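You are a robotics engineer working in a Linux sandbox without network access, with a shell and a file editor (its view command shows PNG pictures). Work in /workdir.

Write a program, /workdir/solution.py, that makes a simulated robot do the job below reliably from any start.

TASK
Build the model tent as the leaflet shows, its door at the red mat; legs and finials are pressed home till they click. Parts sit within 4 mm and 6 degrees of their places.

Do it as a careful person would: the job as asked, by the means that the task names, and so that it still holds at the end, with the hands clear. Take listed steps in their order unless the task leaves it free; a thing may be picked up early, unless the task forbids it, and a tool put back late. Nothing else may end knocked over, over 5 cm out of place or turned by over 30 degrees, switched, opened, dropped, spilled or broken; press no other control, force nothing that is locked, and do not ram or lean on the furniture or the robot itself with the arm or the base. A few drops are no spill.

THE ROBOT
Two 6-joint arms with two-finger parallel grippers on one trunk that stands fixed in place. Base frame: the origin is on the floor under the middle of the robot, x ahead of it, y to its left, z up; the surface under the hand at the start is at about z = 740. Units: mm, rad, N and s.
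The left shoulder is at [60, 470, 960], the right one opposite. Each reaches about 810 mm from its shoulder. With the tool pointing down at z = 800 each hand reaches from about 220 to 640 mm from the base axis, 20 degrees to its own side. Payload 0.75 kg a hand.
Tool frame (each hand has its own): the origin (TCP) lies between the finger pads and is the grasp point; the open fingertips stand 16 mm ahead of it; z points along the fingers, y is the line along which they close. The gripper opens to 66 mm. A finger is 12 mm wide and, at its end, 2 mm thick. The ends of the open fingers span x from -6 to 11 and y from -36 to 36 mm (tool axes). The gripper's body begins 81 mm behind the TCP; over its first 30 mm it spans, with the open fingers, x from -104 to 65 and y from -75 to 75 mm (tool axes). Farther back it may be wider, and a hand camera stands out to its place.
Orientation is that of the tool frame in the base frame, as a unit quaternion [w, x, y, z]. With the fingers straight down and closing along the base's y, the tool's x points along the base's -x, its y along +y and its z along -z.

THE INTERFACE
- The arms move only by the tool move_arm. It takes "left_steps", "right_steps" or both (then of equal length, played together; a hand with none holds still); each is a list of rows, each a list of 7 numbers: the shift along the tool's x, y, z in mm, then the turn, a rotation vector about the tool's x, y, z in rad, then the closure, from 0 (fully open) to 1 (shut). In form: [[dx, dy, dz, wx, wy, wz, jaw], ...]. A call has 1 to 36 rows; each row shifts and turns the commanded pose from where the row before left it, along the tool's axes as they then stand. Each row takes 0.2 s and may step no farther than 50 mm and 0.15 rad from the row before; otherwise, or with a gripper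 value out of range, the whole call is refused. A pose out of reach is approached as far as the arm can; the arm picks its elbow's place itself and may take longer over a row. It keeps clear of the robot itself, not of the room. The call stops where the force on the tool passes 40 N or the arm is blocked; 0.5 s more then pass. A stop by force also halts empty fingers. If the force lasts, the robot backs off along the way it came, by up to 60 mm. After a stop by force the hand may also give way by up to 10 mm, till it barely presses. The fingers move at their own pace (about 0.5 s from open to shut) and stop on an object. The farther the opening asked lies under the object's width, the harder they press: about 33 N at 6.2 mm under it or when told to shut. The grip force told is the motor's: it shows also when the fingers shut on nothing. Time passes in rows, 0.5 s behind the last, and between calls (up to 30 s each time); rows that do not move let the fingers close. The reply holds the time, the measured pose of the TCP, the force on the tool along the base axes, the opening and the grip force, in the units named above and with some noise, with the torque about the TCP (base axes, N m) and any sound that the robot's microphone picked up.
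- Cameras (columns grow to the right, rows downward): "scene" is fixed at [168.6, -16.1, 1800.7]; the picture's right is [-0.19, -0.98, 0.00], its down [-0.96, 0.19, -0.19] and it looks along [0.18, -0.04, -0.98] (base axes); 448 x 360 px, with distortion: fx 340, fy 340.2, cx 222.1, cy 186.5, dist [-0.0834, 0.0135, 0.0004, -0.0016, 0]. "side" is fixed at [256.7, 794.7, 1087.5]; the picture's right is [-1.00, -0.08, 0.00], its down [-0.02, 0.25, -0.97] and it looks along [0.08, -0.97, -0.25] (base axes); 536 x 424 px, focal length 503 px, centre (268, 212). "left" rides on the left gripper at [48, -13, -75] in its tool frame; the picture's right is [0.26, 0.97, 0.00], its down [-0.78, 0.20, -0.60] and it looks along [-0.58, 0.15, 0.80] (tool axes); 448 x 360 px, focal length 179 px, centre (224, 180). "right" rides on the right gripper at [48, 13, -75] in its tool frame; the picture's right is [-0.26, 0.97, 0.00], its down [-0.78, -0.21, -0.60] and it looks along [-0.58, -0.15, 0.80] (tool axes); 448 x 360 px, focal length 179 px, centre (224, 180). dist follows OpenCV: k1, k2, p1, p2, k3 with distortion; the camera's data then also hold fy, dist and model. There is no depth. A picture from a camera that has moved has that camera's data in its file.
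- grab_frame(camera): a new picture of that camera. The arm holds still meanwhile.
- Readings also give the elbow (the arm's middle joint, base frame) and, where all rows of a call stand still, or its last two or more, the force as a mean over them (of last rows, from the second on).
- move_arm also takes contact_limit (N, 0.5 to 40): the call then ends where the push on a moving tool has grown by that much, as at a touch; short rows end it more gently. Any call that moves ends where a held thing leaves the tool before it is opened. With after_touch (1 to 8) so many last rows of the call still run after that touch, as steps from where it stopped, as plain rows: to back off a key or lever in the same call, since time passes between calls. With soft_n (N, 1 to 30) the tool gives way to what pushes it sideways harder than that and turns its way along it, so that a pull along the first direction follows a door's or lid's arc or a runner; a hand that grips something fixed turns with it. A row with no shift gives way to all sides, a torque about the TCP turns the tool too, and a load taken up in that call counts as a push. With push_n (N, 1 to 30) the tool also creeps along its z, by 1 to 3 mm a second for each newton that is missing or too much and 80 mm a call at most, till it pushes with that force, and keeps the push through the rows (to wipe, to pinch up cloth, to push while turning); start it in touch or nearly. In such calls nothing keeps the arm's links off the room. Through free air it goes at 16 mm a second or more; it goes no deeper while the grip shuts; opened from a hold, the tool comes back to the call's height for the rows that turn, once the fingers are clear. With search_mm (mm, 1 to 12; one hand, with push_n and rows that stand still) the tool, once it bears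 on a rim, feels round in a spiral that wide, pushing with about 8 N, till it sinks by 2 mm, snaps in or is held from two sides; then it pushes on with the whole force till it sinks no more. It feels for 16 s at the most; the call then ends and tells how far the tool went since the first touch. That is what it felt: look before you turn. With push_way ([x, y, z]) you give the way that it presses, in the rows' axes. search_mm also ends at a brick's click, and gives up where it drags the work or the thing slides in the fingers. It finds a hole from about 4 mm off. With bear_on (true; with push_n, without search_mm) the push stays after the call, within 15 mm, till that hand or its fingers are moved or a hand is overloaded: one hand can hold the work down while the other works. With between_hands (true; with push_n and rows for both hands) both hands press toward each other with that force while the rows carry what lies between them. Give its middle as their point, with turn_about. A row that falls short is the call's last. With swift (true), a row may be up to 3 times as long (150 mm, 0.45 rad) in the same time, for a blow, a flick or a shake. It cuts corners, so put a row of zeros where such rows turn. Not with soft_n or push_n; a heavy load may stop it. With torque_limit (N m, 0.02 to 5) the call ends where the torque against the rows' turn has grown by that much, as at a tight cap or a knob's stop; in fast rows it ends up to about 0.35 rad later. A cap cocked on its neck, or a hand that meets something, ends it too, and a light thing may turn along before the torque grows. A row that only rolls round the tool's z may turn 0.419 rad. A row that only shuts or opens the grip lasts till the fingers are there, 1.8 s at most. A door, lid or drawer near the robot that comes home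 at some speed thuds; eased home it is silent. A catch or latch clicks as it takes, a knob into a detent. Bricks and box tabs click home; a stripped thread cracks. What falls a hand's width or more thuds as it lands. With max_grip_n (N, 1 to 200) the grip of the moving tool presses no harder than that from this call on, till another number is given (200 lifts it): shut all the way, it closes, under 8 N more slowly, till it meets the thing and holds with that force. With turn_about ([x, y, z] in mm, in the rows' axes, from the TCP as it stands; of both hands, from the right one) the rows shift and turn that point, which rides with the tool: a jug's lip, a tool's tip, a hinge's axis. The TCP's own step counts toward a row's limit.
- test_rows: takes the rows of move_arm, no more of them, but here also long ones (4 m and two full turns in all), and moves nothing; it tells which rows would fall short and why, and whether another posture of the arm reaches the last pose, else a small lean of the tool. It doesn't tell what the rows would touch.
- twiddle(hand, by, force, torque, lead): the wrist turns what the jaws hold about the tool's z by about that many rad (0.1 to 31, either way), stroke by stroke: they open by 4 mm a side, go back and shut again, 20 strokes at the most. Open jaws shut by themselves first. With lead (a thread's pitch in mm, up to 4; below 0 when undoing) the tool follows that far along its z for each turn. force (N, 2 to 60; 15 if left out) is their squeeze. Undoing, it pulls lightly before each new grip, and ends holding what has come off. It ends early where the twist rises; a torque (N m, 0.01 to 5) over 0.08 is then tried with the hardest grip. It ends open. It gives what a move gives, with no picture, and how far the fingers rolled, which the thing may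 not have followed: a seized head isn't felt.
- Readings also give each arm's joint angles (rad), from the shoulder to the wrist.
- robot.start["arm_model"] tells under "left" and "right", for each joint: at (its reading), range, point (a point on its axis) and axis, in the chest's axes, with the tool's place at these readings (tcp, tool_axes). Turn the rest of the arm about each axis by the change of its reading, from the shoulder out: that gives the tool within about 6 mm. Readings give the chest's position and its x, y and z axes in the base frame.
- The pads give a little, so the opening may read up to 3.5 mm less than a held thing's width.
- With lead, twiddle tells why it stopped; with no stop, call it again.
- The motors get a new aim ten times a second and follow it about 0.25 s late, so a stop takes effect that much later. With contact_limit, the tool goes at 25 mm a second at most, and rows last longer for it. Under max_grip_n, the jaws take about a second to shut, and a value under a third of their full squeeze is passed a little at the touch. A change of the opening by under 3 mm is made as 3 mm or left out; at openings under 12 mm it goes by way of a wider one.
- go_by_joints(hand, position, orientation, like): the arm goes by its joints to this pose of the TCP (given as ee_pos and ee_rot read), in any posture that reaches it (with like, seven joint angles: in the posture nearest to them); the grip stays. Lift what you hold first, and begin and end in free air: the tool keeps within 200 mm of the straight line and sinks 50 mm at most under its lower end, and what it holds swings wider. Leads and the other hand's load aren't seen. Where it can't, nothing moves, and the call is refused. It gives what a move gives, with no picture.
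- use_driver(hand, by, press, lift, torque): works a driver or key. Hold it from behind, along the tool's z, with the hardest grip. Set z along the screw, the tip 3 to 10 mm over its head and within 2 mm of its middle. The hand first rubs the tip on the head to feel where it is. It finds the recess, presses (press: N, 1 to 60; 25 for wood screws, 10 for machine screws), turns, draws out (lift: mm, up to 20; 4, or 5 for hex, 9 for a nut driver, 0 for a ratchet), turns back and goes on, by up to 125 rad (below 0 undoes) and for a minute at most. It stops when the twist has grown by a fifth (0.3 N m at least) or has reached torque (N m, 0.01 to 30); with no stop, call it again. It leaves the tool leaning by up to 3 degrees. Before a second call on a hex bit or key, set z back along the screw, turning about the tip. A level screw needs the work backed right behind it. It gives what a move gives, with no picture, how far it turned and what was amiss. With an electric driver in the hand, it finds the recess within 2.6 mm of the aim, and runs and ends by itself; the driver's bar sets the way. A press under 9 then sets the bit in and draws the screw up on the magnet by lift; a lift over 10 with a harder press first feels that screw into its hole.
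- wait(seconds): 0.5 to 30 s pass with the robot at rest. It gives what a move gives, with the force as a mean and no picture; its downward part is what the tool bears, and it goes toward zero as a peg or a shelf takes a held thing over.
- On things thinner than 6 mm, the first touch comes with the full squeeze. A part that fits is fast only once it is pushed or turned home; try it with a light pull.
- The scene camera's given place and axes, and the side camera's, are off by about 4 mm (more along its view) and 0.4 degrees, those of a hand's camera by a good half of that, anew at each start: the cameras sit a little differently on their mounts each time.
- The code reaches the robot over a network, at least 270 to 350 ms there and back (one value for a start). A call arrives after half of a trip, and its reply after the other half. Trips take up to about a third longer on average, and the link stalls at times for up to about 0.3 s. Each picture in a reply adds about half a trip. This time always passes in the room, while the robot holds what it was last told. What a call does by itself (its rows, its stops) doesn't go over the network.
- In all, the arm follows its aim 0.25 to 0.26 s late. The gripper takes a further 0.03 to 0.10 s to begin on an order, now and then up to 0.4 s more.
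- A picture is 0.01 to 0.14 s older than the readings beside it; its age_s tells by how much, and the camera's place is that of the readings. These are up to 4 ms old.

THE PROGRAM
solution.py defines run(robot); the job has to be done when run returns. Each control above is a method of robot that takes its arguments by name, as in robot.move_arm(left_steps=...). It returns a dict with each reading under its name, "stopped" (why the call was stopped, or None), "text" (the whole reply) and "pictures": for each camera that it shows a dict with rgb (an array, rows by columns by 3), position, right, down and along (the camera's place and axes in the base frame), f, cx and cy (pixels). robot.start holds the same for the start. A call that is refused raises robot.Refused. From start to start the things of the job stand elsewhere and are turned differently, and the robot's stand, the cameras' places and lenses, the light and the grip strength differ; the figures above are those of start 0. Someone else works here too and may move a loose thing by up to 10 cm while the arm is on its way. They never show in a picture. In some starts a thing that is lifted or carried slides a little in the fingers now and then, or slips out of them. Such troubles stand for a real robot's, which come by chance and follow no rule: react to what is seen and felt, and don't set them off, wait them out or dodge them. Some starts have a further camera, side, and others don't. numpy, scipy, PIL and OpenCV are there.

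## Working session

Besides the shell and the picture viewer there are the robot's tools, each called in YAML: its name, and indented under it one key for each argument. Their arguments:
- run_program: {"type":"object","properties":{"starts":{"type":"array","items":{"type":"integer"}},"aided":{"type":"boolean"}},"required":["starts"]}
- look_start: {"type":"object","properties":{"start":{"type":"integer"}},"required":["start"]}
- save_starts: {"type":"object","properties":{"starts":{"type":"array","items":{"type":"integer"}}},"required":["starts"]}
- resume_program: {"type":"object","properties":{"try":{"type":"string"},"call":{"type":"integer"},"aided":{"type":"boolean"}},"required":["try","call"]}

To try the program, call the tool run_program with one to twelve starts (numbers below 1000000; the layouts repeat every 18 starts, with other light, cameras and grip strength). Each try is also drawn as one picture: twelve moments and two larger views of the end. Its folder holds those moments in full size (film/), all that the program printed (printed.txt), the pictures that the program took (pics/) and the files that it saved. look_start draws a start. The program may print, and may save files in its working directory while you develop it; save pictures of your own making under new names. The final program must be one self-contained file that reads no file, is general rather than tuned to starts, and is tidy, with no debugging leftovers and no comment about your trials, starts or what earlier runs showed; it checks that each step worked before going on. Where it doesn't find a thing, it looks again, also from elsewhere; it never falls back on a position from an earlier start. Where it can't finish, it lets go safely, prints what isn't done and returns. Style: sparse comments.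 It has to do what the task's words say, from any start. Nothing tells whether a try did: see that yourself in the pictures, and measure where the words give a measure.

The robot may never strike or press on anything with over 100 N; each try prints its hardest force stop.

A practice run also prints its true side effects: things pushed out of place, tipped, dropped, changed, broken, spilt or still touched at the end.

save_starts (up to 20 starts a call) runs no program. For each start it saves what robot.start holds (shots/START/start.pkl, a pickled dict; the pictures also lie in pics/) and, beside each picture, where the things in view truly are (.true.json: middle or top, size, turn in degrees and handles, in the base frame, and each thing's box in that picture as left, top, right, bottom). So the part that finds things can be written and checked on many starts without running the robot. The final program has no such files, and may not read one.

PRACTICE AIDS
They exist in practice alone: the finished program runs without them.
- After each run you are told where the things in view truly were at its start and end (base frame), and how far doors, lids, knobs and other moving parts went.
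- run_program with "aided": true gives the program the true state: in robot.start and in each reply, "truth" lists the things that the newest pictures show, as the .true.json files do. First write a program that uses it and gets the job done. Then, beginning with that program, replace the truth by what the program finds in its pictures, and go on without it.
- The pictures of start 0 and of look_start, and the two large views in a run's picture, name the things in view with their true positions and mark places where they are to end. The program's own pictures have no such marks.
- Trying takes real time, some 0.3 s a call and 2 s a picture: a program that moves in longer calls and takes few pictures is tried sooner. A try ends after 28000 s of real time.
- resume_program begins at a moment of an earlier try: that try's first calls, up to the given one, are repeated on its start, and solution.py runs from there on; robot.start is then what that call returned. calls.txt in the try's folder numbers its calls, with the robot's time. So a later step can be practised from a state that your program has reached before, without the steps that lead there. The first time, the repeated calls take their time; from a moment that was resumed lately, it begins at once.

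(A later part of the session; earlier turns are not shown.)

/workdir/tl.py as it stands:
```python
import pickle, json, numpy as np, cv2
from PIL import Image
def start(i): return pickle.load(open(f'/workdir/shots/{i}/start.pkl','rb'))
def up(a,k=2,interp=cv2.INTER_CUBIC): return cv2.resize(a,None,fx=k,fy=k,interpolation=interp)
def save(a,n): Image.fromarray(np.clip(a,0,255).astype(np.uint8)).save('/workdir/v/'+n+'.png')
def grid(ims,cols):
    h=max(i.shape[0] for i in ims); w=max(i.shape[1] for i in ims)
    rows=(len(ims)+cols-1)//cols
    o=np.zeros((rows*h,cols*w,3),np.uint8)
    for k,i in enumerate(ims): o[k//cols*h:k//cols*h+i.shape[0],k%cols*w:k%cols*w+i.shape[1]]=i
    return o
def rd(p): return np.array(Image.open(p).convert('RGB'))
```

View /workdir/v/a.png

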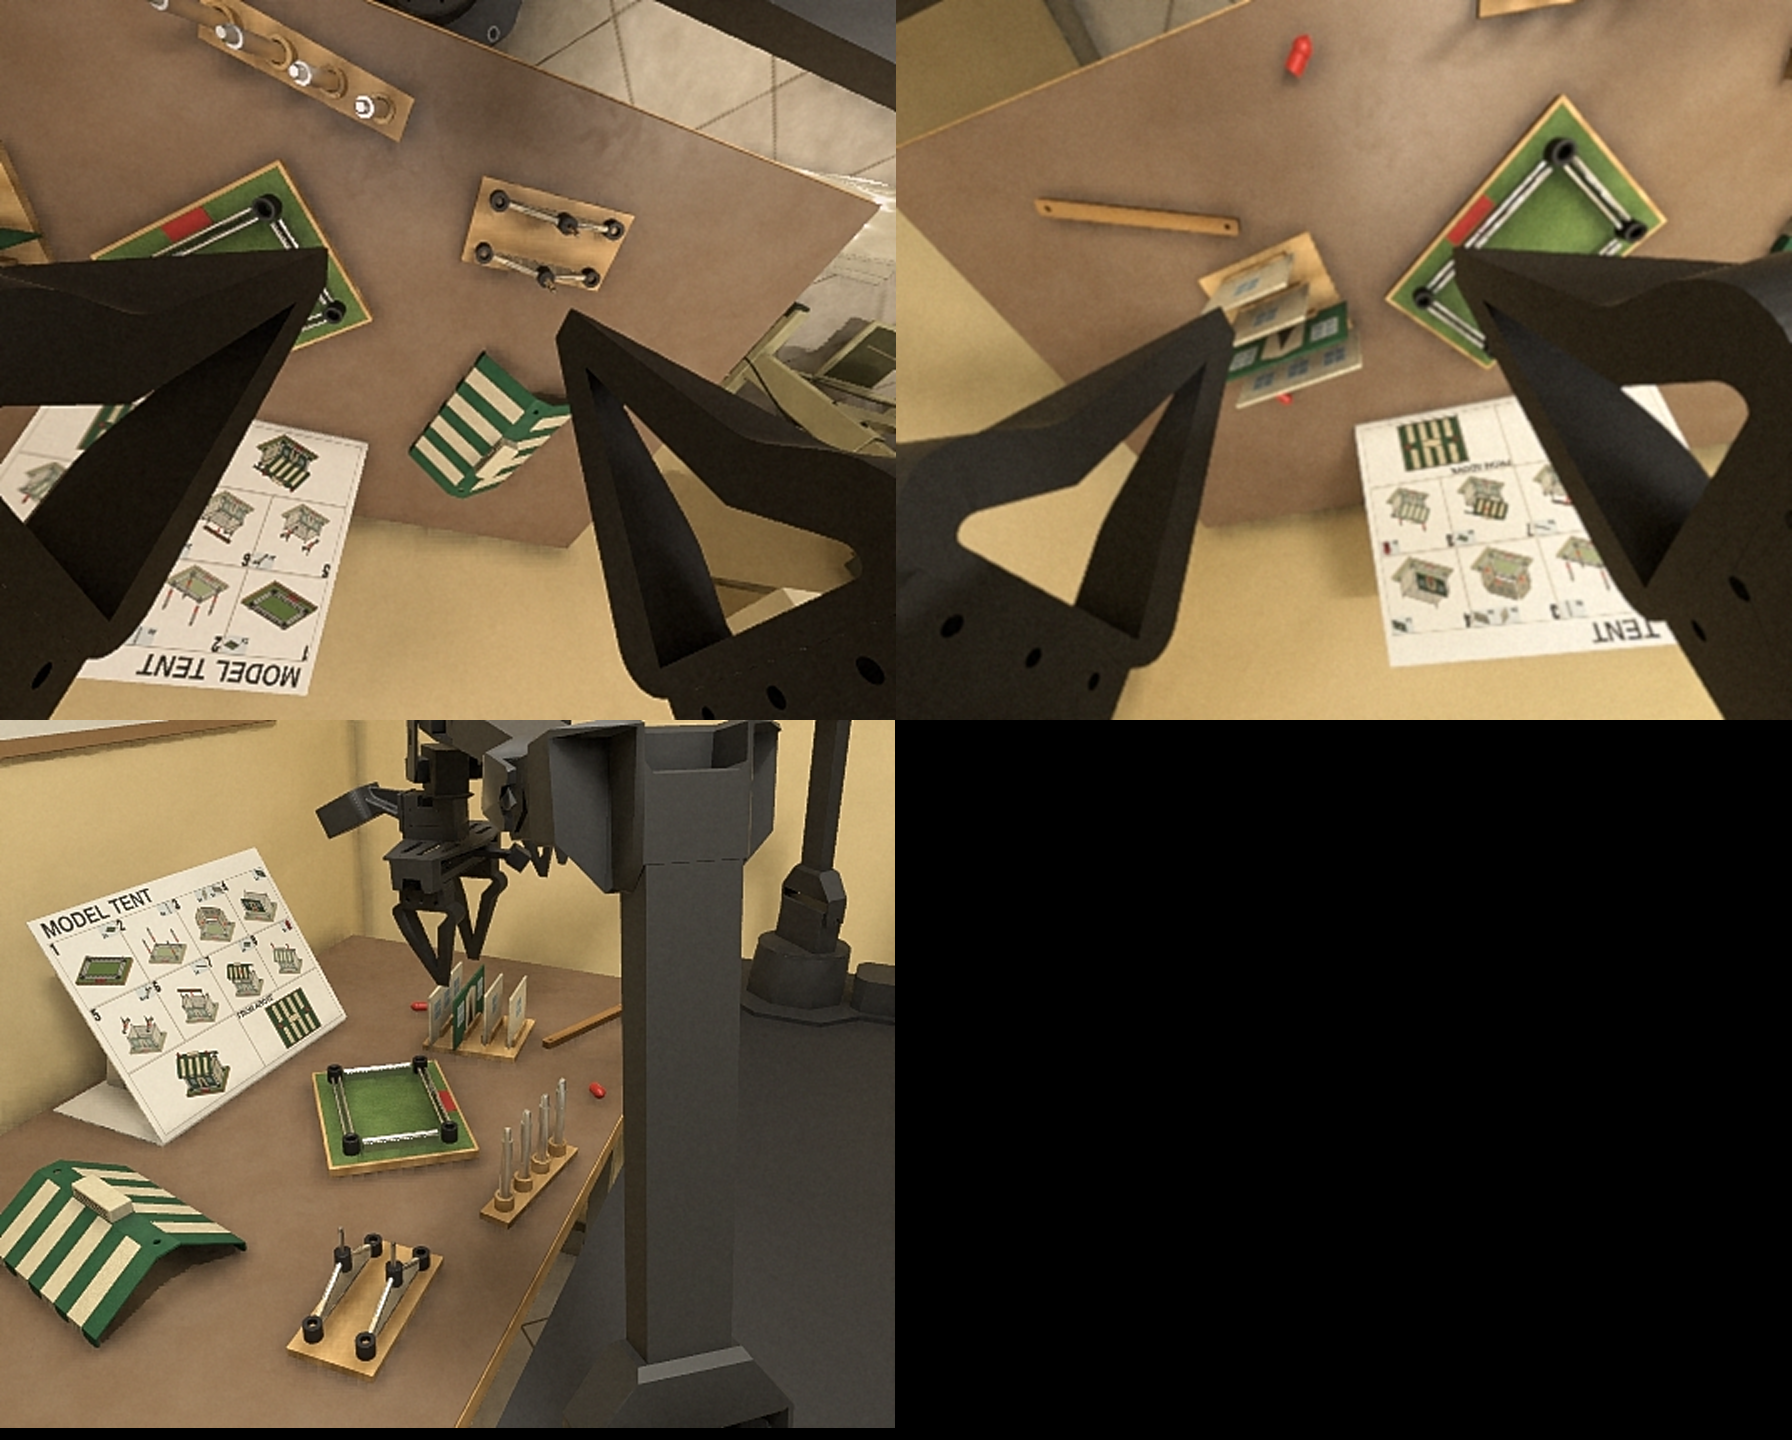

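```bash
cd /workdir; cat >> tl.py <<'E'
def ray(c,u,v):
    x=(u-c['cx'])/c['f']; y=(v-c['cy'])/c.get('fy',c['f'])
    if 'dist' in c:
        x,y=cv2.undistortPoints(np.array([[[x,y]]],float),np.eye(3),np.array(c['dist'],float))[0,0]
    d=np.array(c['right'])*x+np.array(c['down'])*y+np.array(c['along'])
    return np.array(c['position'],float),d/np.linalg.norm(d)
def tri(rays):
    A=np.zeros((3,3));b=np.zeros(3)
    for o,d in rays:
        M=np.eye(3)-np.outer(d,d);A+=M;b+=M@o
    return np.linalg.solve(A,b)
E
python3 - <<'E'
from tl import *
s=start(4)['pictures']
for a,b in [((78,209),(345/1.67,(1020-720)/1.67)),((188,292),(163/1.67,(1143-720)/1.67)),((0,249),(256/1.67,(849-720)/1.67))]:
    print(tri([ray(s['scene'],*a),ray(s['side'],*b)]))
E
```

```text
[ 722.48765138 -296.72123883  745.4241677 ]
[731.01636168 116.48884635 746.41913255]
[ 857.03079809 -300.1518628  1008.86323698]
```

```bash
cd /workdir; cat > lib0.py <<'E'
import numpy as np, pickle, os, sys, time
from scipy.spatial.transform import Rotation as Rot
def q2R(q): return Rot.from_quat([q[1],q[2],q[3],q[0]]).as_matrix()
def rv(R): return Rot.from_matrix(R).as_rotvec()
def ex(v): return Rot.from_rotvec(v).as_matrix()
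DOWN=np.diag([-1.,1,-1])
def ori(yaw,pitch=0): return ex([0,0,np.radians(yaw)])@ex([0,-np.radians(pitch),0])@DOWN
class Bot:
    def __init__(s,robot):
        s.r=robot; s.last=robot.start; s.log=[]; s.jaw={'left':0.,'right':0.}
    def pose(s,h): return np.array(s.last[h+'_ee_pos'],float),q2R(s.last[h+'_ee_rot'])
    def keep(s,r,tag):
        s.last=r; s.log.append((tag,r)); return r
    def goto(s,h,p,R,jaw=None,step=40,tag='',**kw):
        p0,R0=s.pose(h); p=np.array(p,float)
        if jaw is not None: s.jaw[h]=jaw
        w=rv(R0.T@R); n=int(max(1,np.ceil(np.linalg.norm(p-p0)/step),np.ceil(np.linalg.norm(w)/0.14)))
        rows=[];Rc=R0
        for i in range(n):
            rows.append([*map(float,Rc.T@(p-p0)/n),*map(float,w/n),s.jaw[h]]); Rc=Rc@ex(w/n)
        r=s.keep(s.r.move_arm(**{h+'_steps':rows},**kw),tag)
        p1,R1=s.pose(h)
        print(tag,h,'t',r['time_s'],'to',p.round(1),'err',(p1-p).round(1),np.degrees(rv(R1@R.T)).round(1),'F',r[h+'_contact_force'],r['stopped'],list(r['pictures']))
        return r
    def pic(s,c,tag=''):
        return s.keep(s.r.grab_frame(camera=c),tag)
    def dump(s): pickle.dump(s.log,open('log.pkl','wb'))
E
cat lib0.py > solution.py; cat >> solution.py <<'E'
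def run(robot):
    print(os.getcwd(), os.path.exists('/workdir/lib0.py'), sys.version, os.cpu_count())
    b=Bot(robot)
    r=b.pic('scene'); print(r['text']); print(r.keys())
    r=b.goto('left',[330,300,1050],ori(0)); print(r['text'])
    h='right'
    n=np.array([-0.89,0,0.45]); u=np.array([0.45,0,0.89])
    b.goto(h,[500,-200,1000],ori(0,50))
    for hh,y in [(215,-240),(215,-140),(215,-40),(215,60),(130,60),(130,-40),(130,-140),(130,-240),(60,-200),(60,10)]:
        P=np.array([727,y,746])+u*hh+n*38+u*15
        b.goto(h,P,ori(0,48),tag='leaf')
        b.pic(h,'leaf')
    b.goto(h,[500,-200,1000],ori(0,0))
    b.dump()
E
```

```text
(no output)
```

run_program:
  starts: [4]
  aided: true

```text
start 4: the program crashed; ended at 1 s after 1 calls; force stops 0; side effects: none; picture: runs/003_start4/film.png
truly, at the start (base frame, mm): model base middle [506.0, -55.0, 757.0], turned -52.0 degrees; end wall middle [436.0, -335.0, 791.0], turned -83.0 degrees; end wall middle [473.0, -331.0, 791.0], turned -83.0 degrees; door wall middle [511.0, -326.0, 791.0], turned -83.0 degrees; window wall middle [549.0, -321.0, 791.0], turned -83.0 degrees; gable frame middle [333.0, 250.0, 788.0], turned 3.0 degrees; gable frame middle [384.0, 253.0, 788.0], turned 3.0 degrees; ridge pole middle [350.0, -429.0, 746.0], turned -112.0 degrees; striped roof middle [635.0, 294.0, 778.0], turned -14.0 degrees; tent leg middle [296.0, 68.0, 800.0], turned -99.0 degrees; tent leg middle [290.0, 26.0, 800.0], turned -99.0 degrees; tent leg middle [284.0, -15.0, 800.0], turned -99.0 degrees; tent leg middle [278.0, -57.0, 800.0], turned -99.0 degrees; finial middle [274.0, -225.0, 748.0], turned -49.0 degrees; finial middle [627.0, -378.0, 748.0], turned -146.0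 degrees; gable holder middle [359.0, 251.0, 751.0], turned -87.0 degrees
truly, at the end (base frame, mm): model base middle [506.0, -55.0, 757.0], turned -52.0 degrees; end wall middle [436.0, -335.0, 791.0], turned -83.0 degrees; end wall middle [473.0, -331.0, 791.0], turned -83.0 degrees; door wall middle [511.0, -326.0, 791.0], turned -83.0 degrees; window wall middle [549.0, -321.0, 791.0], turned -83.0 degrees; gable frame middle [333.0, 250.0, 788.0], turned 3.0 degrees; gable frame middle [384.0, 253.0, 788.0], turned 3.0 degrees; ridge pole middle [350.0, -429.0, 746.0], turned -112.0 degrees; striped roof middle [635.0, 294.0, 778.0], turned -14.0 degrees; tent leg middle [296.0, 68.0, 800.0], turned -99.0 degrees; tent leg middle [290.0, 26.0, 800.0], turned -99.0 degrees; tent leg middle [284.0, -15.0, 800.0], turned -99.0 degrees; tent leg middle [278.0, -57.0, 800.0], turned -99.0 degrees; finial middle [274.0, -225.0, 748.0], turned -49.0 degrees; finial middle [627.0, -378.0, 748.0], turned -146.0 degrees; gable holder middle [359.0, 251.0, 751.0], turned -87.0 degrees
/workdir/runs/003_start4 True 3.13.15 (main, Aug  5 2026, 12:25:43) [GCC 15.3.0] 2
taken
dict_keys(['stopped', 'text', 'taken', 'truth', 'pictures'])
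Traceback (most recent call last):
  File "solution.py", line 32, in run
    r=b.goto('left',[330,300,1050],ori(0)); print(r['text'])
  File "solution.py", line 15, in goto
    p0,R0=s.pose(h); p=np.array(p,float)
          ~~~~~~^^^
  File "solution.py", line 11, in pose
    def pose(s,h): return np.array(s.last[h+'_ee_pos'],float),q2R(s.last[h+'_ee_rot'])
                                   ~~~~~~^^^^^^^^^^^^^
KeyError: 'left_ee_pos'
```

```bash
cd /workdir; python3 - <<'E'
for f in ('lib0.py','solution.py'):
    s=open(f).read()
    s=s.replace("s.last=r; s.log.append((tag,r)); return r","s.last={**s.last,**r}; s.log.append((tag,s.last)); return r")
    open(f,'w').write(s)
E
```

```text
(no output)
```

run_program:
  starts: [4]
  aided: true

```text
start 4: the program ran to its end; ended at 24 s after 24 calls; force stops 0; side effects: none; picture: runs/004_start4/film.png
truly, at the start (base frame, mm): model base middle [506.0, -55.0, 757.0], turned -52.0 degrees; end wall middle [436.0, -335.0, 791.0], turned -83.0 degrees; end wall middle [473.0, -331.0, 791.0], turned -83.0 degrees; door wall middle [511.0, -326.0, 791.0], turned -83.0 degrees; window wall middle [549.0, -321.0, 791.0], turned -83.0 degrees; gable frame middle [333.0, 250.0, 788.0], turned 3.0 degrees; gable frame middle [384.0, 253.0, 788.0], turned 3.0 degrees; ridge pole middle [350.0, -429.0, 746.0], turned -112.0 degrees; striped roof middle [635.0, 294.0, 778.0], turned -14.0 degrees; tent leg middle [296.0, 68.0, 800.0], turned -99.0 degrees; tent leg middle [290.0, 26.0, 800.0], turned -99.0 degrees; tent leg middle [284.0, -15.0, 800.0], turned -99.0 degrees; tent leg middle [278.0, -57.0, 800.0], turned -99.0 degrees; finial middle [274.0, -225.0, 748.0], turned -49.0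 degrees; finial middle [627.0, -378.0, 748.0], turned -146.0 degrees; gable holder middle [359.0, 251.0, 751.0], turned -87.0 degrees
truly, at the end (base frame, mm): model base middle [506.0, -55.0, 757.0], turned -52.0 degrees; end wall middle [436.0, -335.0, 791.0], turned -83.0 degrees; end wall middle [473.0, -331.0, 791.0], turned -83.0 degrees; door wall middle [511.0, -326.0, 791.0], turned -83.0 degrees; window wall middle [549.0, -321.0, 791.0], turned -83.0 degrees; gable frame middle [333.0, 250.0, 788.0], turned 3.0 degrees; gable frame middle [384.0, 253.0, 788.0], turned 3.0 degrees; ridge pole middle [350.0, -429.0, 746.0], turned -112.0 degrees; striped roof middle [635.0, 294.0, 778.0], turned -14.0 degrees; tent leg middle [296.0, 68.0, 800.0], turned -99.0 degrees; tent leg middle [290.0, 26.0, 800.0], turned -99.0 degrees; tent leg middle [284.0, -15.0, 800.0], turned -99.0 degrees; tent leg middle [278.0, -57.0, 800.0], turned -99.0 degrees; finial middle [274.0, -225.0, 748.0], turned -49.0 degrees; finial middle [627.0, -378.0, 748.0], turned -146.0 degrees; wall holder middle [492.0, -328.0, 752.0], turned -83.0 degrees
/workdir/runs/004_start4 True 3.13.15 (main, Aug  5 2026, 12:25:43) [GCC 15.3.0] 2
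taken
dict_keys(['stopped', 'text', 'taken', 'truth', 'pictures'])
 left t 2.2 to [ 330.  300. 1050.] err [ 3.6 -1.1 -1.6] [0.5 0.7 0.1] F [4.2, -1.9, 1.9] None []
time_s: 2.2
left_ee_pos: [333.6, 298.9, 1048.4]
left_ee_rot: [-0.006, -0.001, 1.0, 0.004]
left_contact_force: [4.2, -1.9, 1.9]
left_torque: [0.1, 0.12, -0.02]
left_opening: 66.0
left_grasp_force: 0.1
left_joint angles: [0.559, -0.112, 0.0, 1.738, 0.0, 1.529, 0.559]
left_elbow: [82.1, 456.1, 1265.1]
right_ee_pos: [359.3, -214.3, 1060.7]
right_ee_rot: [-0.005, 0.0, 1.0, -0.004]
right_contact_force: [-1.3, -1.2, -1.9]
right_torque: [0.08, -0.01, 0.03]
right_opening: 66.0
right_grasp_force: 0.1
right_joint angles: [0.707, 0.126, 0.0, 1.412, 0.0, 1.618, 0.705]
right_elbow: [133.0, -407.0, 1250.0]
left joints allow a turn about the tool's z of: [3.491, -2.443]
chest position: [-0.2, 0.0, 960.0]
chest axes: [[1.0, 0.0, 0.0], [0.0, 1.0, 0.0], [0.0, 0.0, 1.0]]
 right t 4.4 to [ 500. -200. 1000.] err [0.8 0.6 6.6] [ 0.7 -0.1 -0.6] F [1.5, 0.8, 2.0] None []
leaf right t 6.8 to [ 796.7 -240.   967.8] err [-50.5  10.2  -0.6] [-0.3 -0.   0.7] F [-5.4, -2.1, 0.8] None []
leaf right t 8.3 to [ 796.7 -140.   967.8] err [-50.4 -89.7  -1.5] [-0.3  0.1  0.7] F [-4.2, -2.7, -0.1] None []
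leaf right t 9.9 to [796.7 -40.  967.8] err [ -50.1 -189.9   -2.4] [-0.3  0.1  0.7] F [-3.6, -1.3, -0.5] None []
leaf right t 11.4 to [796.7  60.  967.8] err [ -50.4 -289.3   -5.1] [-0.4  0.4  0.7] F [1.8, 0.5, 0.6] None []
leaf right t 12.9 to [758.4  60.  892.2] err [ -13.5 -286.5   71.7] [-0.4  0.2  0.7] F [-4.3, -1.8, -0.7] None []
leaf right t 14.5 to [758.4 -40.  892.2] err [ -13.9 -184.3   71.5] [-0.4  0.2  0.7] F [-3.7, -2.4, -0.1] None []
leaf right t 16.1 to [ 758.4 -140.   892.2] err [-14.7 -80.1  67.2] [-0.3  0.1  0.5] F [-2.3, -2.0, 0.9] None []
leaf right t 17.9 to [ 758.4 -240.   892.2] err [ 0.2  2.2 -3.5] [-0.   0.5  0.6] F [6.0, 2.0, 1.0] None []
leaf right t 19.6 to [ 726.9 -200.   829.8] err [ -2.   -4.6 -17.4] [-0.5  1.  -0.6] F [10.5, 6.1, -3.9] None []
leaf right t 21.3 to [726.9  10.  829.8] err [   1.9 -178.1    8.4] [ 0.3 -0.7 -0.6] F [-10.2, -7.0, 1.6] None []
 right t 24.2 to [ 500. -200. 1000.] err [  3.1  -1.9 -18.5] [-0.8  0.5  0.1] F [6.5, 3.3, 0.7] None []
```

```bash
cd /workdir; ls runs/004_start4 runs/004_start4/pics; cat runs/004_start4/calls.txt | head -30; python3 - <<'E'
from tl import *
L=pickle.load(open('runs/004_start4/log.pkl','rb'))
ims=[r['pictures']['right']['rgb'][::-1,::-1] for t,r in L if 'right' in r['pictures']]
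save(grid(ims,4),'a')
E
```

```text
runs/004_start4:
calls.txt
film
film.png
log.pkl
pics
printed.txt
solution.py

runs/004_start4/pics:
000_left.json
000_left.png
000_right.json
000_right.png
000_scene.json
000_scene.png
000_side.json
000_side.png
001_scene.json
001_scene.png
006_right.json
006_right.png
008_right.json
008_right.png
010_right.json
010_right.png
012_right.json
012_right.png
015_right.json
015_right.png
017_right.json
017_right.png
019_right.json
019_right.png
021_right.json
021_right.png
024_right.json
024_right.png
026_right.json
026_right.png
1 0.2 s grab_frame
2 2.2 s move_arm
3 4.4 s move_arm
4 6.8 s move_arm
5 7.1 s grab_frame
6 8.3 s move_arm
7 8.7 s grab_frame
8 9.9 s move_arm
9 10.2 s grab_frame
10 11.4 s move_arm
11 11.7 s grab_frame
12 12.9 s move_arm
13 13.3 s grab_frame
14 14.5 s move_arm
15 14.8 s grab_frame
16 16.1 s move_arm
17 16.4 s grab_frame
18 17.9 s move_arm
19 18.2 s grab_frame
20 19.6 s move_arm
21 19.9 s grab_frame
22 21.3 s move_arm
23 21.6 s grab_frame
24 24.2 s move_arm
```

View /workdir/v/a.png

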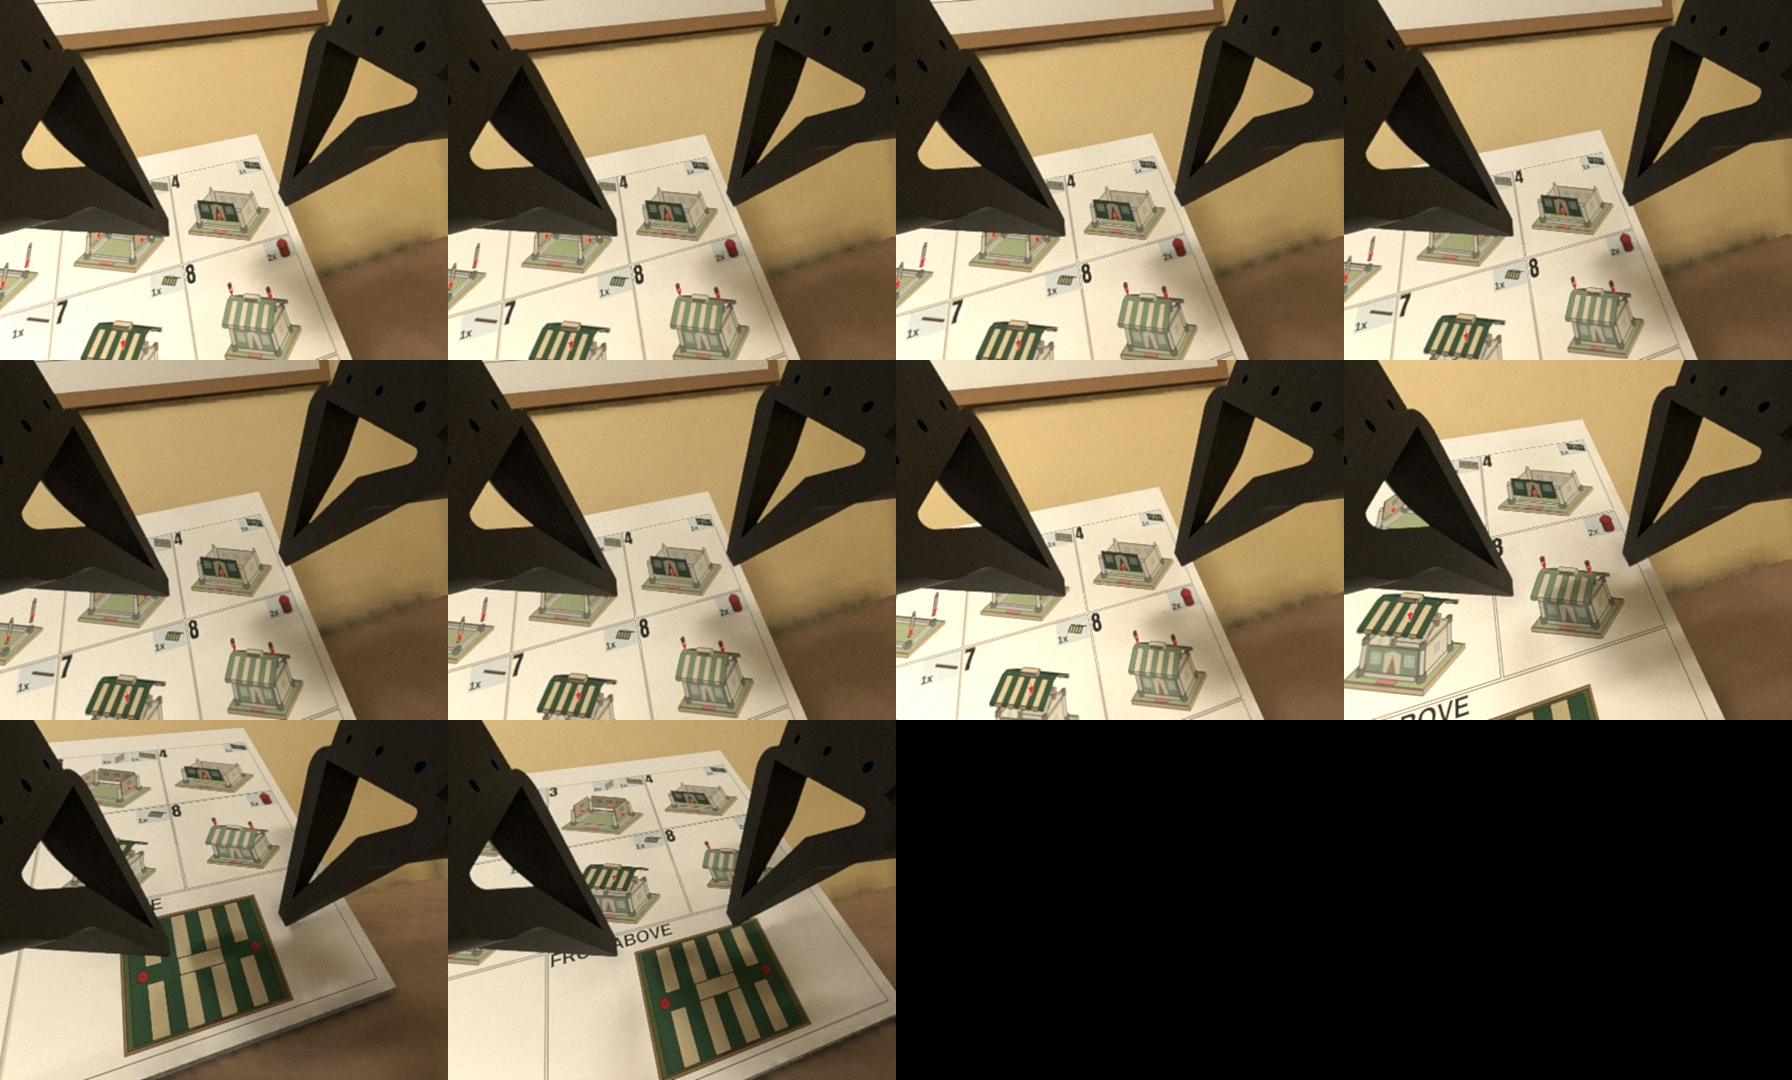

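```bash
cd /workdir; cat > kin.py <<'E'
import numpy as np
from scipy.spatial.transform import Rotation as Rot
def ex(v): return Rot.from_rotvec(v).as_matrix()
def fk_model(m,q):
    R=np.eye(3);t=np.zeros(3)
    for i in range(7):
        a=np.array(m['axis'][i],float)
        if not a.any(): continue
        a/=np.linalg.norm(a)
        Ri=ex(a*(q[i]-m['at'][i]));p=np.array(m['point'][i])
        t=t+R@(p-Ri@p);R=R@Ri
    return R@np.array(m['tcp'])+t+[0,0,960],R@np.array(m['tool_axes']).T
SH={'left':np.array([60.,470,960]),'right':np.array([60.,-470,960])}
L1,A1,L2,L3=305.8,0.1962,300.0,199.7
def Rz(a): c,s=np.cos(a),np.sin(a); return np.array([[c,-s,0],[s,c,0],[0,0,1]])
def Ry(a): c,s=np.cos(a),np.sin(a); return np.array([[c,0,s],[0,1,0],[-s,0,c]])
def fk(h,q):
    s=-1 if h=='left' else 1
    R0=Rz(s*q[0]); e=SH[h]+R0@Ry(q[1]+A1)@[0,0,L1]; R3=R0@Ry(q[1]+q[3]); w=e+R3@[0,0,L2]
    R=R3@Rz(s*q[4])@Ry(q[5])@Rz(s*q[6])
    return w+R@[0,0,L3],R
def ik(h,p,R):
    s=-1 if h=='left' else 1
    w=np.array(p)-R[:,2]*L3-SH[h]; r=np.hypot(w[0],w[1]); d=np.linalg.norm(w)
    if d>L1+L2: return None
    a=np.arctan2(w[1],w[0]); up=np.arctan2(r,w[2])-np.arccos((L1**2+d*d-L2**2)/(2*L1*d))
    fo=np.arctan2(r-L1*np.sin(up),w[2]-L1*np.cos(up))
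    M=(Rz(a)@Ry(fo)).T@R
    q5=np.arccos(np.clip(M[2,2],-1,1)); q4=np.arctan2(M[1,2],M[0,2]); q6=np.arctan2(M[2,1],-M[2,0])
    return np.array([s*a,up-A1,0,fo-up+A1,s*q4,q5,s*q6])
E
python3 - <<'E'
from tl import *; from kin import *; from lib0 import q2R,rv
np.set_printoptions(precision=3,suppress=True)
L=pickle.load(open('runs/004_start4/log.pkl','rb'))
m=start(4)['arm_model']
for t,r in L[1::4]:
  for h in ('left','right'):
    q=r[h+'_joint angles']; p,R=fk(h,q); p2,R2=fk_model(m[h],q)
    print(h,p-r[h+'_ee_pos'],rv(R@q2R(r[h+'_ee_rot']).T),p2-p,ik(h,r[h+'_ee_pos'],q2R(r[h+'_ee_rot']))-q, q)
q=[.3,.2,0,1,.5,1,.7]
for h in ('left','right'): print(fk(h,q)[0]-fk_model(m[h],q)[0],rv(fk(h,q)[1]@fk_model(m[h],q)[1].T))
for i in range(18):
    m=start(i)['arm_model']; print(m['left']['point'][1],m['right']['point'][1],end=' ')
E
```

```text
left [-0.118  0.021  0.082] [-0.001 -0.001 -0.002] [-0.033  0.082  0.002] [ 0.     0.001  0.    -0.001 -0.     0.001  0.002] [0.559, -0.112, 0.0, 1.738, 0.0, 1.529, 0.559]
right [ 0.107  0.091 -0.478] [-0.001  0.001  0.002] [ 0.001 -0.014 -0.016] [-0.    -0.002  0.     0.     0.    -0.     0.002] [0.707, 0.126, 0.0, 1.412, 0.0, 1.618, 0.705]
left [ 0.202 -0.362 -0.438] [-0.     0.001 -0.002] [-0.034  0.081  0.002] [-0.    -0.002  0.     0.001 -0.001  0.     0.002] [0.553, -0.115, 0.0, 1.744, 0.002, 1.527, 0.555]
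right [-0.308  0.42  -0.872] [-0.002  0.001  0.001] [0.101 0.038 0.081] [-0.001  0.002  0.    -0.007  0.001  0.003 -0.   ] [0.419, 1.1, 0.0, 0.281, -0.36, 1.0, 0.476]
left [-0.032 -0.256 -0.092] [-0.001  0.    -0.002] [-0.034  0.081  0.002] [-0.    -0.     0.     0.    -0.001  0.     0.002] [0.553, -0.117, 0.0, 1.745, 0.002, 1.527, 0.555]
right [-0.093 -0.056  0.023] [ 0.001 -0.001 -0.001] [0.102 0.039 0.081] [ 0.     0.01   0.    -0.02   0.003  0.01  -0.006] [0.419, 1.105, 0.0, 0.279, -0.361, 1.0, 0.48]
left [0.082 0.04  0.45 ] [-0.003  0.001 -0.001] [-0.034  0.081  0.002] [ 0.002  0.     0.     0.001 -0.003 -0.001  0.003] [0.552, -0.119, 0.0, 1.745, 0.003, 1.527, 0.555]
right [-0.022  0.074 -0.601] [-0.002 -0.001  0.003] [0.101 0.039 0.081] [ 0.     0.02   0.    -0.042  0.004  0.022 -0.005] [0.428, 1.11, 0.0, 0.269, -0.367, 1.005, 0.483]
left [ 0.182 -0.16   0.25 ] [-0.001  0.001 -0.001] [-0.034  0.081  0.002] [ 0.001 -0.001  0.     0.002 -0.001 -0.002  0.001] [0.552, -0.119, 0.0, 1.745, 0.003, 1.527, 0.555]
right [-0.14  -0.246  0.56 ] [ 0.  0. -0.] [0.115 0.051 0.086] [ 0.     0.002  0.    -0.003 -0.    -0.    -0.   ] [0.396, 1.141, 0.0, 0.452, -0.398, 0.798, 0.553]
left [ 0.178 -0.096 -0.228] [-0.001  0.    -0.001] [-0.035  0.081  0.002] [ 0.001 -0.001  0.    -0.    -0.001  0.001  0.002] [0.552, -0.12, 0.0, 1.747, 0.003, 1.525, 0.555]
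right [-0.519  0.292  0.478] [-0.001 -0.     0.003] [0.12  0.078 0.091] [-0.001  0.006  0.    -0.011  0.003  0.005 -0.002] [0.529, 1.225, 0.0, 0.463, -0.583, 0.768, 0.82]
[-0.022 -0.035 -0.033] [ 0.    -0.    -0.001]
[-0.051 -0.016 -0.064] [-0.    -0.     0.001]
[60.0, 470.0, 0.0] [60.0, -470.0, 0.0] [60.0, 470.0, 0.0] [60.0, -470.0, 0.0] [60.0, 470.0, 0.0] [60.0, -470.0, 0.0] [60.0, 470.0, 0.0] [60.0, -470.0, 0.0] [60.0, 470.0, 0.0] [60.0, -470.0, 0.0] [60.0, 470.0, 0.0] [60.0, -470.0, 0.0] [60.0, 470.0, 0.0] [60.0, -470.0, 0.0] [60.0, 470.0, 0.0] [60.0, -470.0, 0.0] [60.0, 470.0, 0.0] [60.0, -470.0, 0.0] [60.0, 470.0, 0.0] [60.0, -470.0, 0.0] [60.0, 470.0, 0.0] [60.0, -470.0, 0.0] [60.0, 470.0, 0.0] [60.0, -470.0, 0.0] [60.0, 470.0, 0.0] [60.0, -470.0, 0.0] [60.0, 470.0, 0.0] [60.0, -470.0, 0.0] [60.0, 470.0, 0.0] [60.0, -470.0, 0.0] [60.0, 470.0, 0.0] [60.0, -470.0, 0.0] [60.0, 470.0, 0.0] [60.0, -470.0, 0.0] [60.0, 470.0, 0.0] [60.0, -470.0, 0.0] 
```

```bash
cd /workdir; cat > solution.py <<'E'
import sys; sys.path.insert(0,'/workdir')
from lib0 import *
import kin
def run(robot):
    b=Bot(robot); h='right'
    def st(rows,**kw):
        r=b.keep(robot.move_arm(**{h+'_steps':rows},**kw),'t'); p,R=b.pose(h)
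        print(rows[0][:6],len(rows),r['time_s'],p,np.degrees(rv(R@DOWN.T)).round(2),r[h+'_contact_force'],r[h+'_torque'],r['stopped'])
    st([[0,0,0,0,0,0,0]])
    for ax in range(3):
        for sg in (1,-1):
            for i in range(8):
                v=[0.]*7; v[ax]=sg*1.5; st([v])
    for i in range(4): st([[0,0,0,0,0,0,0]]*5)
    for sg in (1,-1):
        st([[0,0,sg*25,0,0,0,0]]*3)
        st([[0,0,0,0,0,0,0]]*3)
        st([[0,0,0,0,0,0,0]]*3)
    for sg in (1,-1):
        st([[-sg*25,0,0,0,0,0,0]]*4)
        st([[0,0,0,0,0,0,0]]*3)
    for ax in (3,4,5):
        for sg in (1,-1):
            for i in range(5):
                v=[0.]*7; v[ax]=sg*0.01; st([v])
    b.dump()
E
```

```text
(no output)
```

run_program:
  starts: [0]

```text
start 0: the program ran to its end; ended at 107 s after 93 calls; force stops 0; side effects: none; picture: runs/005_start0/film.png
truly, at the start (base frame, mm): model base middle [456.0, -87.0, 757.0], turned -32.0 degrees; end wall middle [490.0, -346.0, 791.0], turned -87.0 degrees; end wall middle [528.0, -344.0, 791.0], turned -87.0 degrees; door wall middle [566.0, -342.0, 791.0], turned -87.0 degrees; window wall middle [604.0, -340.0, 791.0], turned -87.0 degrees; gable frame middle [261.0, 208.0, 788.0], turned -5.0 degrees; gable frame middle [312.0, 203.0, 788.0], turned -5.0 degrees; ridge pole middle [352.0, -387.0, 746.0], turned -76.0 degrees; striped roof middle [519.0, 206.0, 778.0], turned 97.0 degrees; tent leg middle [253.0, -76.0, 800.0], turned -84.0 degrees; tent leg middle [258.0, -118.0, 800.0], turned -84.0 degrees; tent leg middle [263.0, -159.0, 800.0], turned -84.0 degrees; tent leg middle [268.0, -201.0, 800.0], turned -84.0 degrees; finial middle [290.0, -328.0, 748.0], turned 42.0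 degrees; finial middle [222.0, -361.0, 748.0], turned -132.0 degrees; gable holder middle [286.0, 206.0, 751.0], turned -95.0 degrees
truly, at the end (base frame, mm): model base middle [456.0, -87.0, 757.0], turned -32.0 degrees; end wall middle [490.0, -346.0, 791.0], turned -87.0 degrees; end wall middle [528.0, -344.0, 791.0], turned -87.0 degrees; door wall middle [566.0, -342.0, 791.0], turned -87.0 degrees; window wall middle [604.0, -340.0, 791.0], turned -87.0 degrees; gable frame middle [261.0, 208.0, 788.0], turned -5.0 degrees; gable frame middle [312.0, 203.0, 788.0], turned -5.0 degrees; ridge pole middle [352.0, -387.0, 746.0], turned -76.0 degrees; striped roof middle [519.0, 206.0, 778.0], turned 97.0 degrees; tent leg middle [253.0, -76.0, 800.0], turned -84.0 degrees; tent leg middle [258.0, -118.0, 800.0], turned -84.0 degrees; tent leg middle [263.0, -159.0, 800.0], turned -84.0 degrees; tent leg middle [268.0, -201.0, 800.0], turned -84.0 degrees; finial middle [290.0, -328.0, 748.0], turned 42.0 degrees; finial middle [222.0, -361.0, 748.0], turned -132.0 degrees; gable holder middle [286.0, 206.0, 751.0], turned -95.0 degrees
08, 0.0] None
[0.0, 0.0, 0.0, 0.0, 0.01, 0.0] 1 86.4 [ 356.9 -316.1 1036.7] [-0.8   1.38  0.11] [1.6, 1.8, -0.9] [0.04, -0.12, 0.0] None
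[0.0, 0.0, 0.0, 0.0, 0.01, 0.0] 1 87.5 [ 354.9 -317.  1037.3] [-0.69  2.06  0.11] [-1.0, -0.6, -2.9] [0.03, -0.13, -0.01] None
[0.0, 0.0, 0.0, 0.0, 0.01, 0.0] 1 88.6 [ 354.6 -317.4 1039.4] [-0.46  2.52  0.23] [-2.3, -1.4, -3.0] [-0.02, -0.13, 0.0] None
[0.0, 0.0, 0.0, 0.0, 0.01, 0.0] 1 89.7 [ 354.2 -317.2 1039.7] [-0.23  2.75  0.23] [-2.3, 0.1, -2.0] [0.01, -0.13, -0.03] None
[0.0, 0.0, 0.0, 0.0, 0.01, 0.0] 1 90.8 [ 353.7 -317.6 1041.2] [-0.34  2.86  0.23] [-4.2, -1.5, -1.9] [0.05, -0.13, -0.01] None
[0.0, 0.0, 0.0, 0.0, -0.01, 0.0] 1 91.9 [ 353.5 -317.8 1041.6] [-0.34  2.98  0.23] [-2.9, -1.9, -1.1] [-0.02, 0.07, 0.01] None
[0.0, 0.0, 0.0, 0.0, -0.01, 0.0] 1 92.9 [ 355.8 -316.7 1041.7] [-0.11  2.29  0.23] [1.8, 0.2, 1.7] [-0.03, 0.14, 0.01] None
[0.0, 0.0, 0.0, 0.0, -0.01, 0.0] 1 94.0 [ 356.7 -316.8 1040.6] [-0.46  1.95  0.23] [3.6, 1.0, 0.7] [0.0, 0.11, 0.0] None
[0.0, 0.0, 0.0, 0.0, -0.01, 0.0] 1 95.1 [ 357.1 -316.7 1038. ] [-0.46  1.72  0.23] [5.0, 2.0, 2.0] [-0.03, 0.09, 0.01] None
[0.0, 0.0, 0.0, 0.0, -0.01, 0.0] 1 96.1 [ 358.2 -317.5 1036. ] [-0.57  1.26  0.34] [4.5, 2.7, 1.8] [-0.04, 0.14, 0.0] None
[0.0, 0.0, 0.0, 0.0, 0.0, 0.01] 1 97.2 [ 357.7 -316.5 1036.1] [-0.57  1.26 -0.34] [4.1, 2.1, 1.4] [0.0, 0.08, 0.03] None
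[0.0, 0.0, 0.0, 0.0, 0.0, 0.01] 1 98.2 [ 357.6 -316.7 1036.1] [-0.69  1.26 -1.03] [4.1, 2.0, 0.9] [0.09, 0.02, 0.02] None
[0.0, 0.0, 0.0, 0.0, 0.0, 0.01] 1 99.3 [ 357.4 -316.5 1036.1] [-0.69  1.26 -1.49] [2.2, 0.5, -0.1] [0.08, -0.04, -0.01] None
[0.0, 0.0, 0.0, 0.0, 0.0, 0.01] 1 100.3 [ 357.2 -316.3 1036.3] [-0.8   1.15 -2.06] [3.1, 1.1, 0.3] [-0.02, 0.05, 0.03] None
[0.0, 0.0, 0.0, 0.0, 0.0, 0.01] 1 101.4 [ 357.2 -316.4 1036.3] [-0.8   1.15 -2.52] [3.6, 1.9, 1.2] [0.01, 0.09, 0.0] None
[0.0, 0.0, 0.0, 0.0, 0.0, -0.01] 1 102.4 [ 357.  -316.4 1036.3] [-0.8   1.15 -2.52] [4.2, 2.5, 1.0] [-0.02, 0.04, -0.02] None
[0.0, 0.0, 0.0, 0.0, 0.0, -0.01] 1 103.6 [ 356.9 -316.6 1036.3] [-0.8   1.15 -2.18] [3.9, 1.6, 0.9] [0.04, 0.05, -0.03] None
[0.0, 0.0, 0.0, 0.0, 0.0, -0.01] 1 104.6 [ 357.  -316.6 1036.4] [-0.69  1.15 -0.92] [3.6, 1.4, 0.6] [-0.05, 0.1, -0.02] None
[0.0, 0.0, 0.0, 0.0, 0.0, -0.01] 1 105.6 [ 357.  -316.8 1036.4] [-0.69  1.15 -0.69] [4.3, 2.2, 0.7] [0.03, 0.05, -0.03] None
[0.0, 0.0, 0.0, 0.0, 0.0, -0.01] 1 106.7 [ 356.8 -316.6 1036.5] [-0.8   1.03 -0.46] [2.0, 1.2, 1.0] [0.03, 0.08, 0.0] None
```

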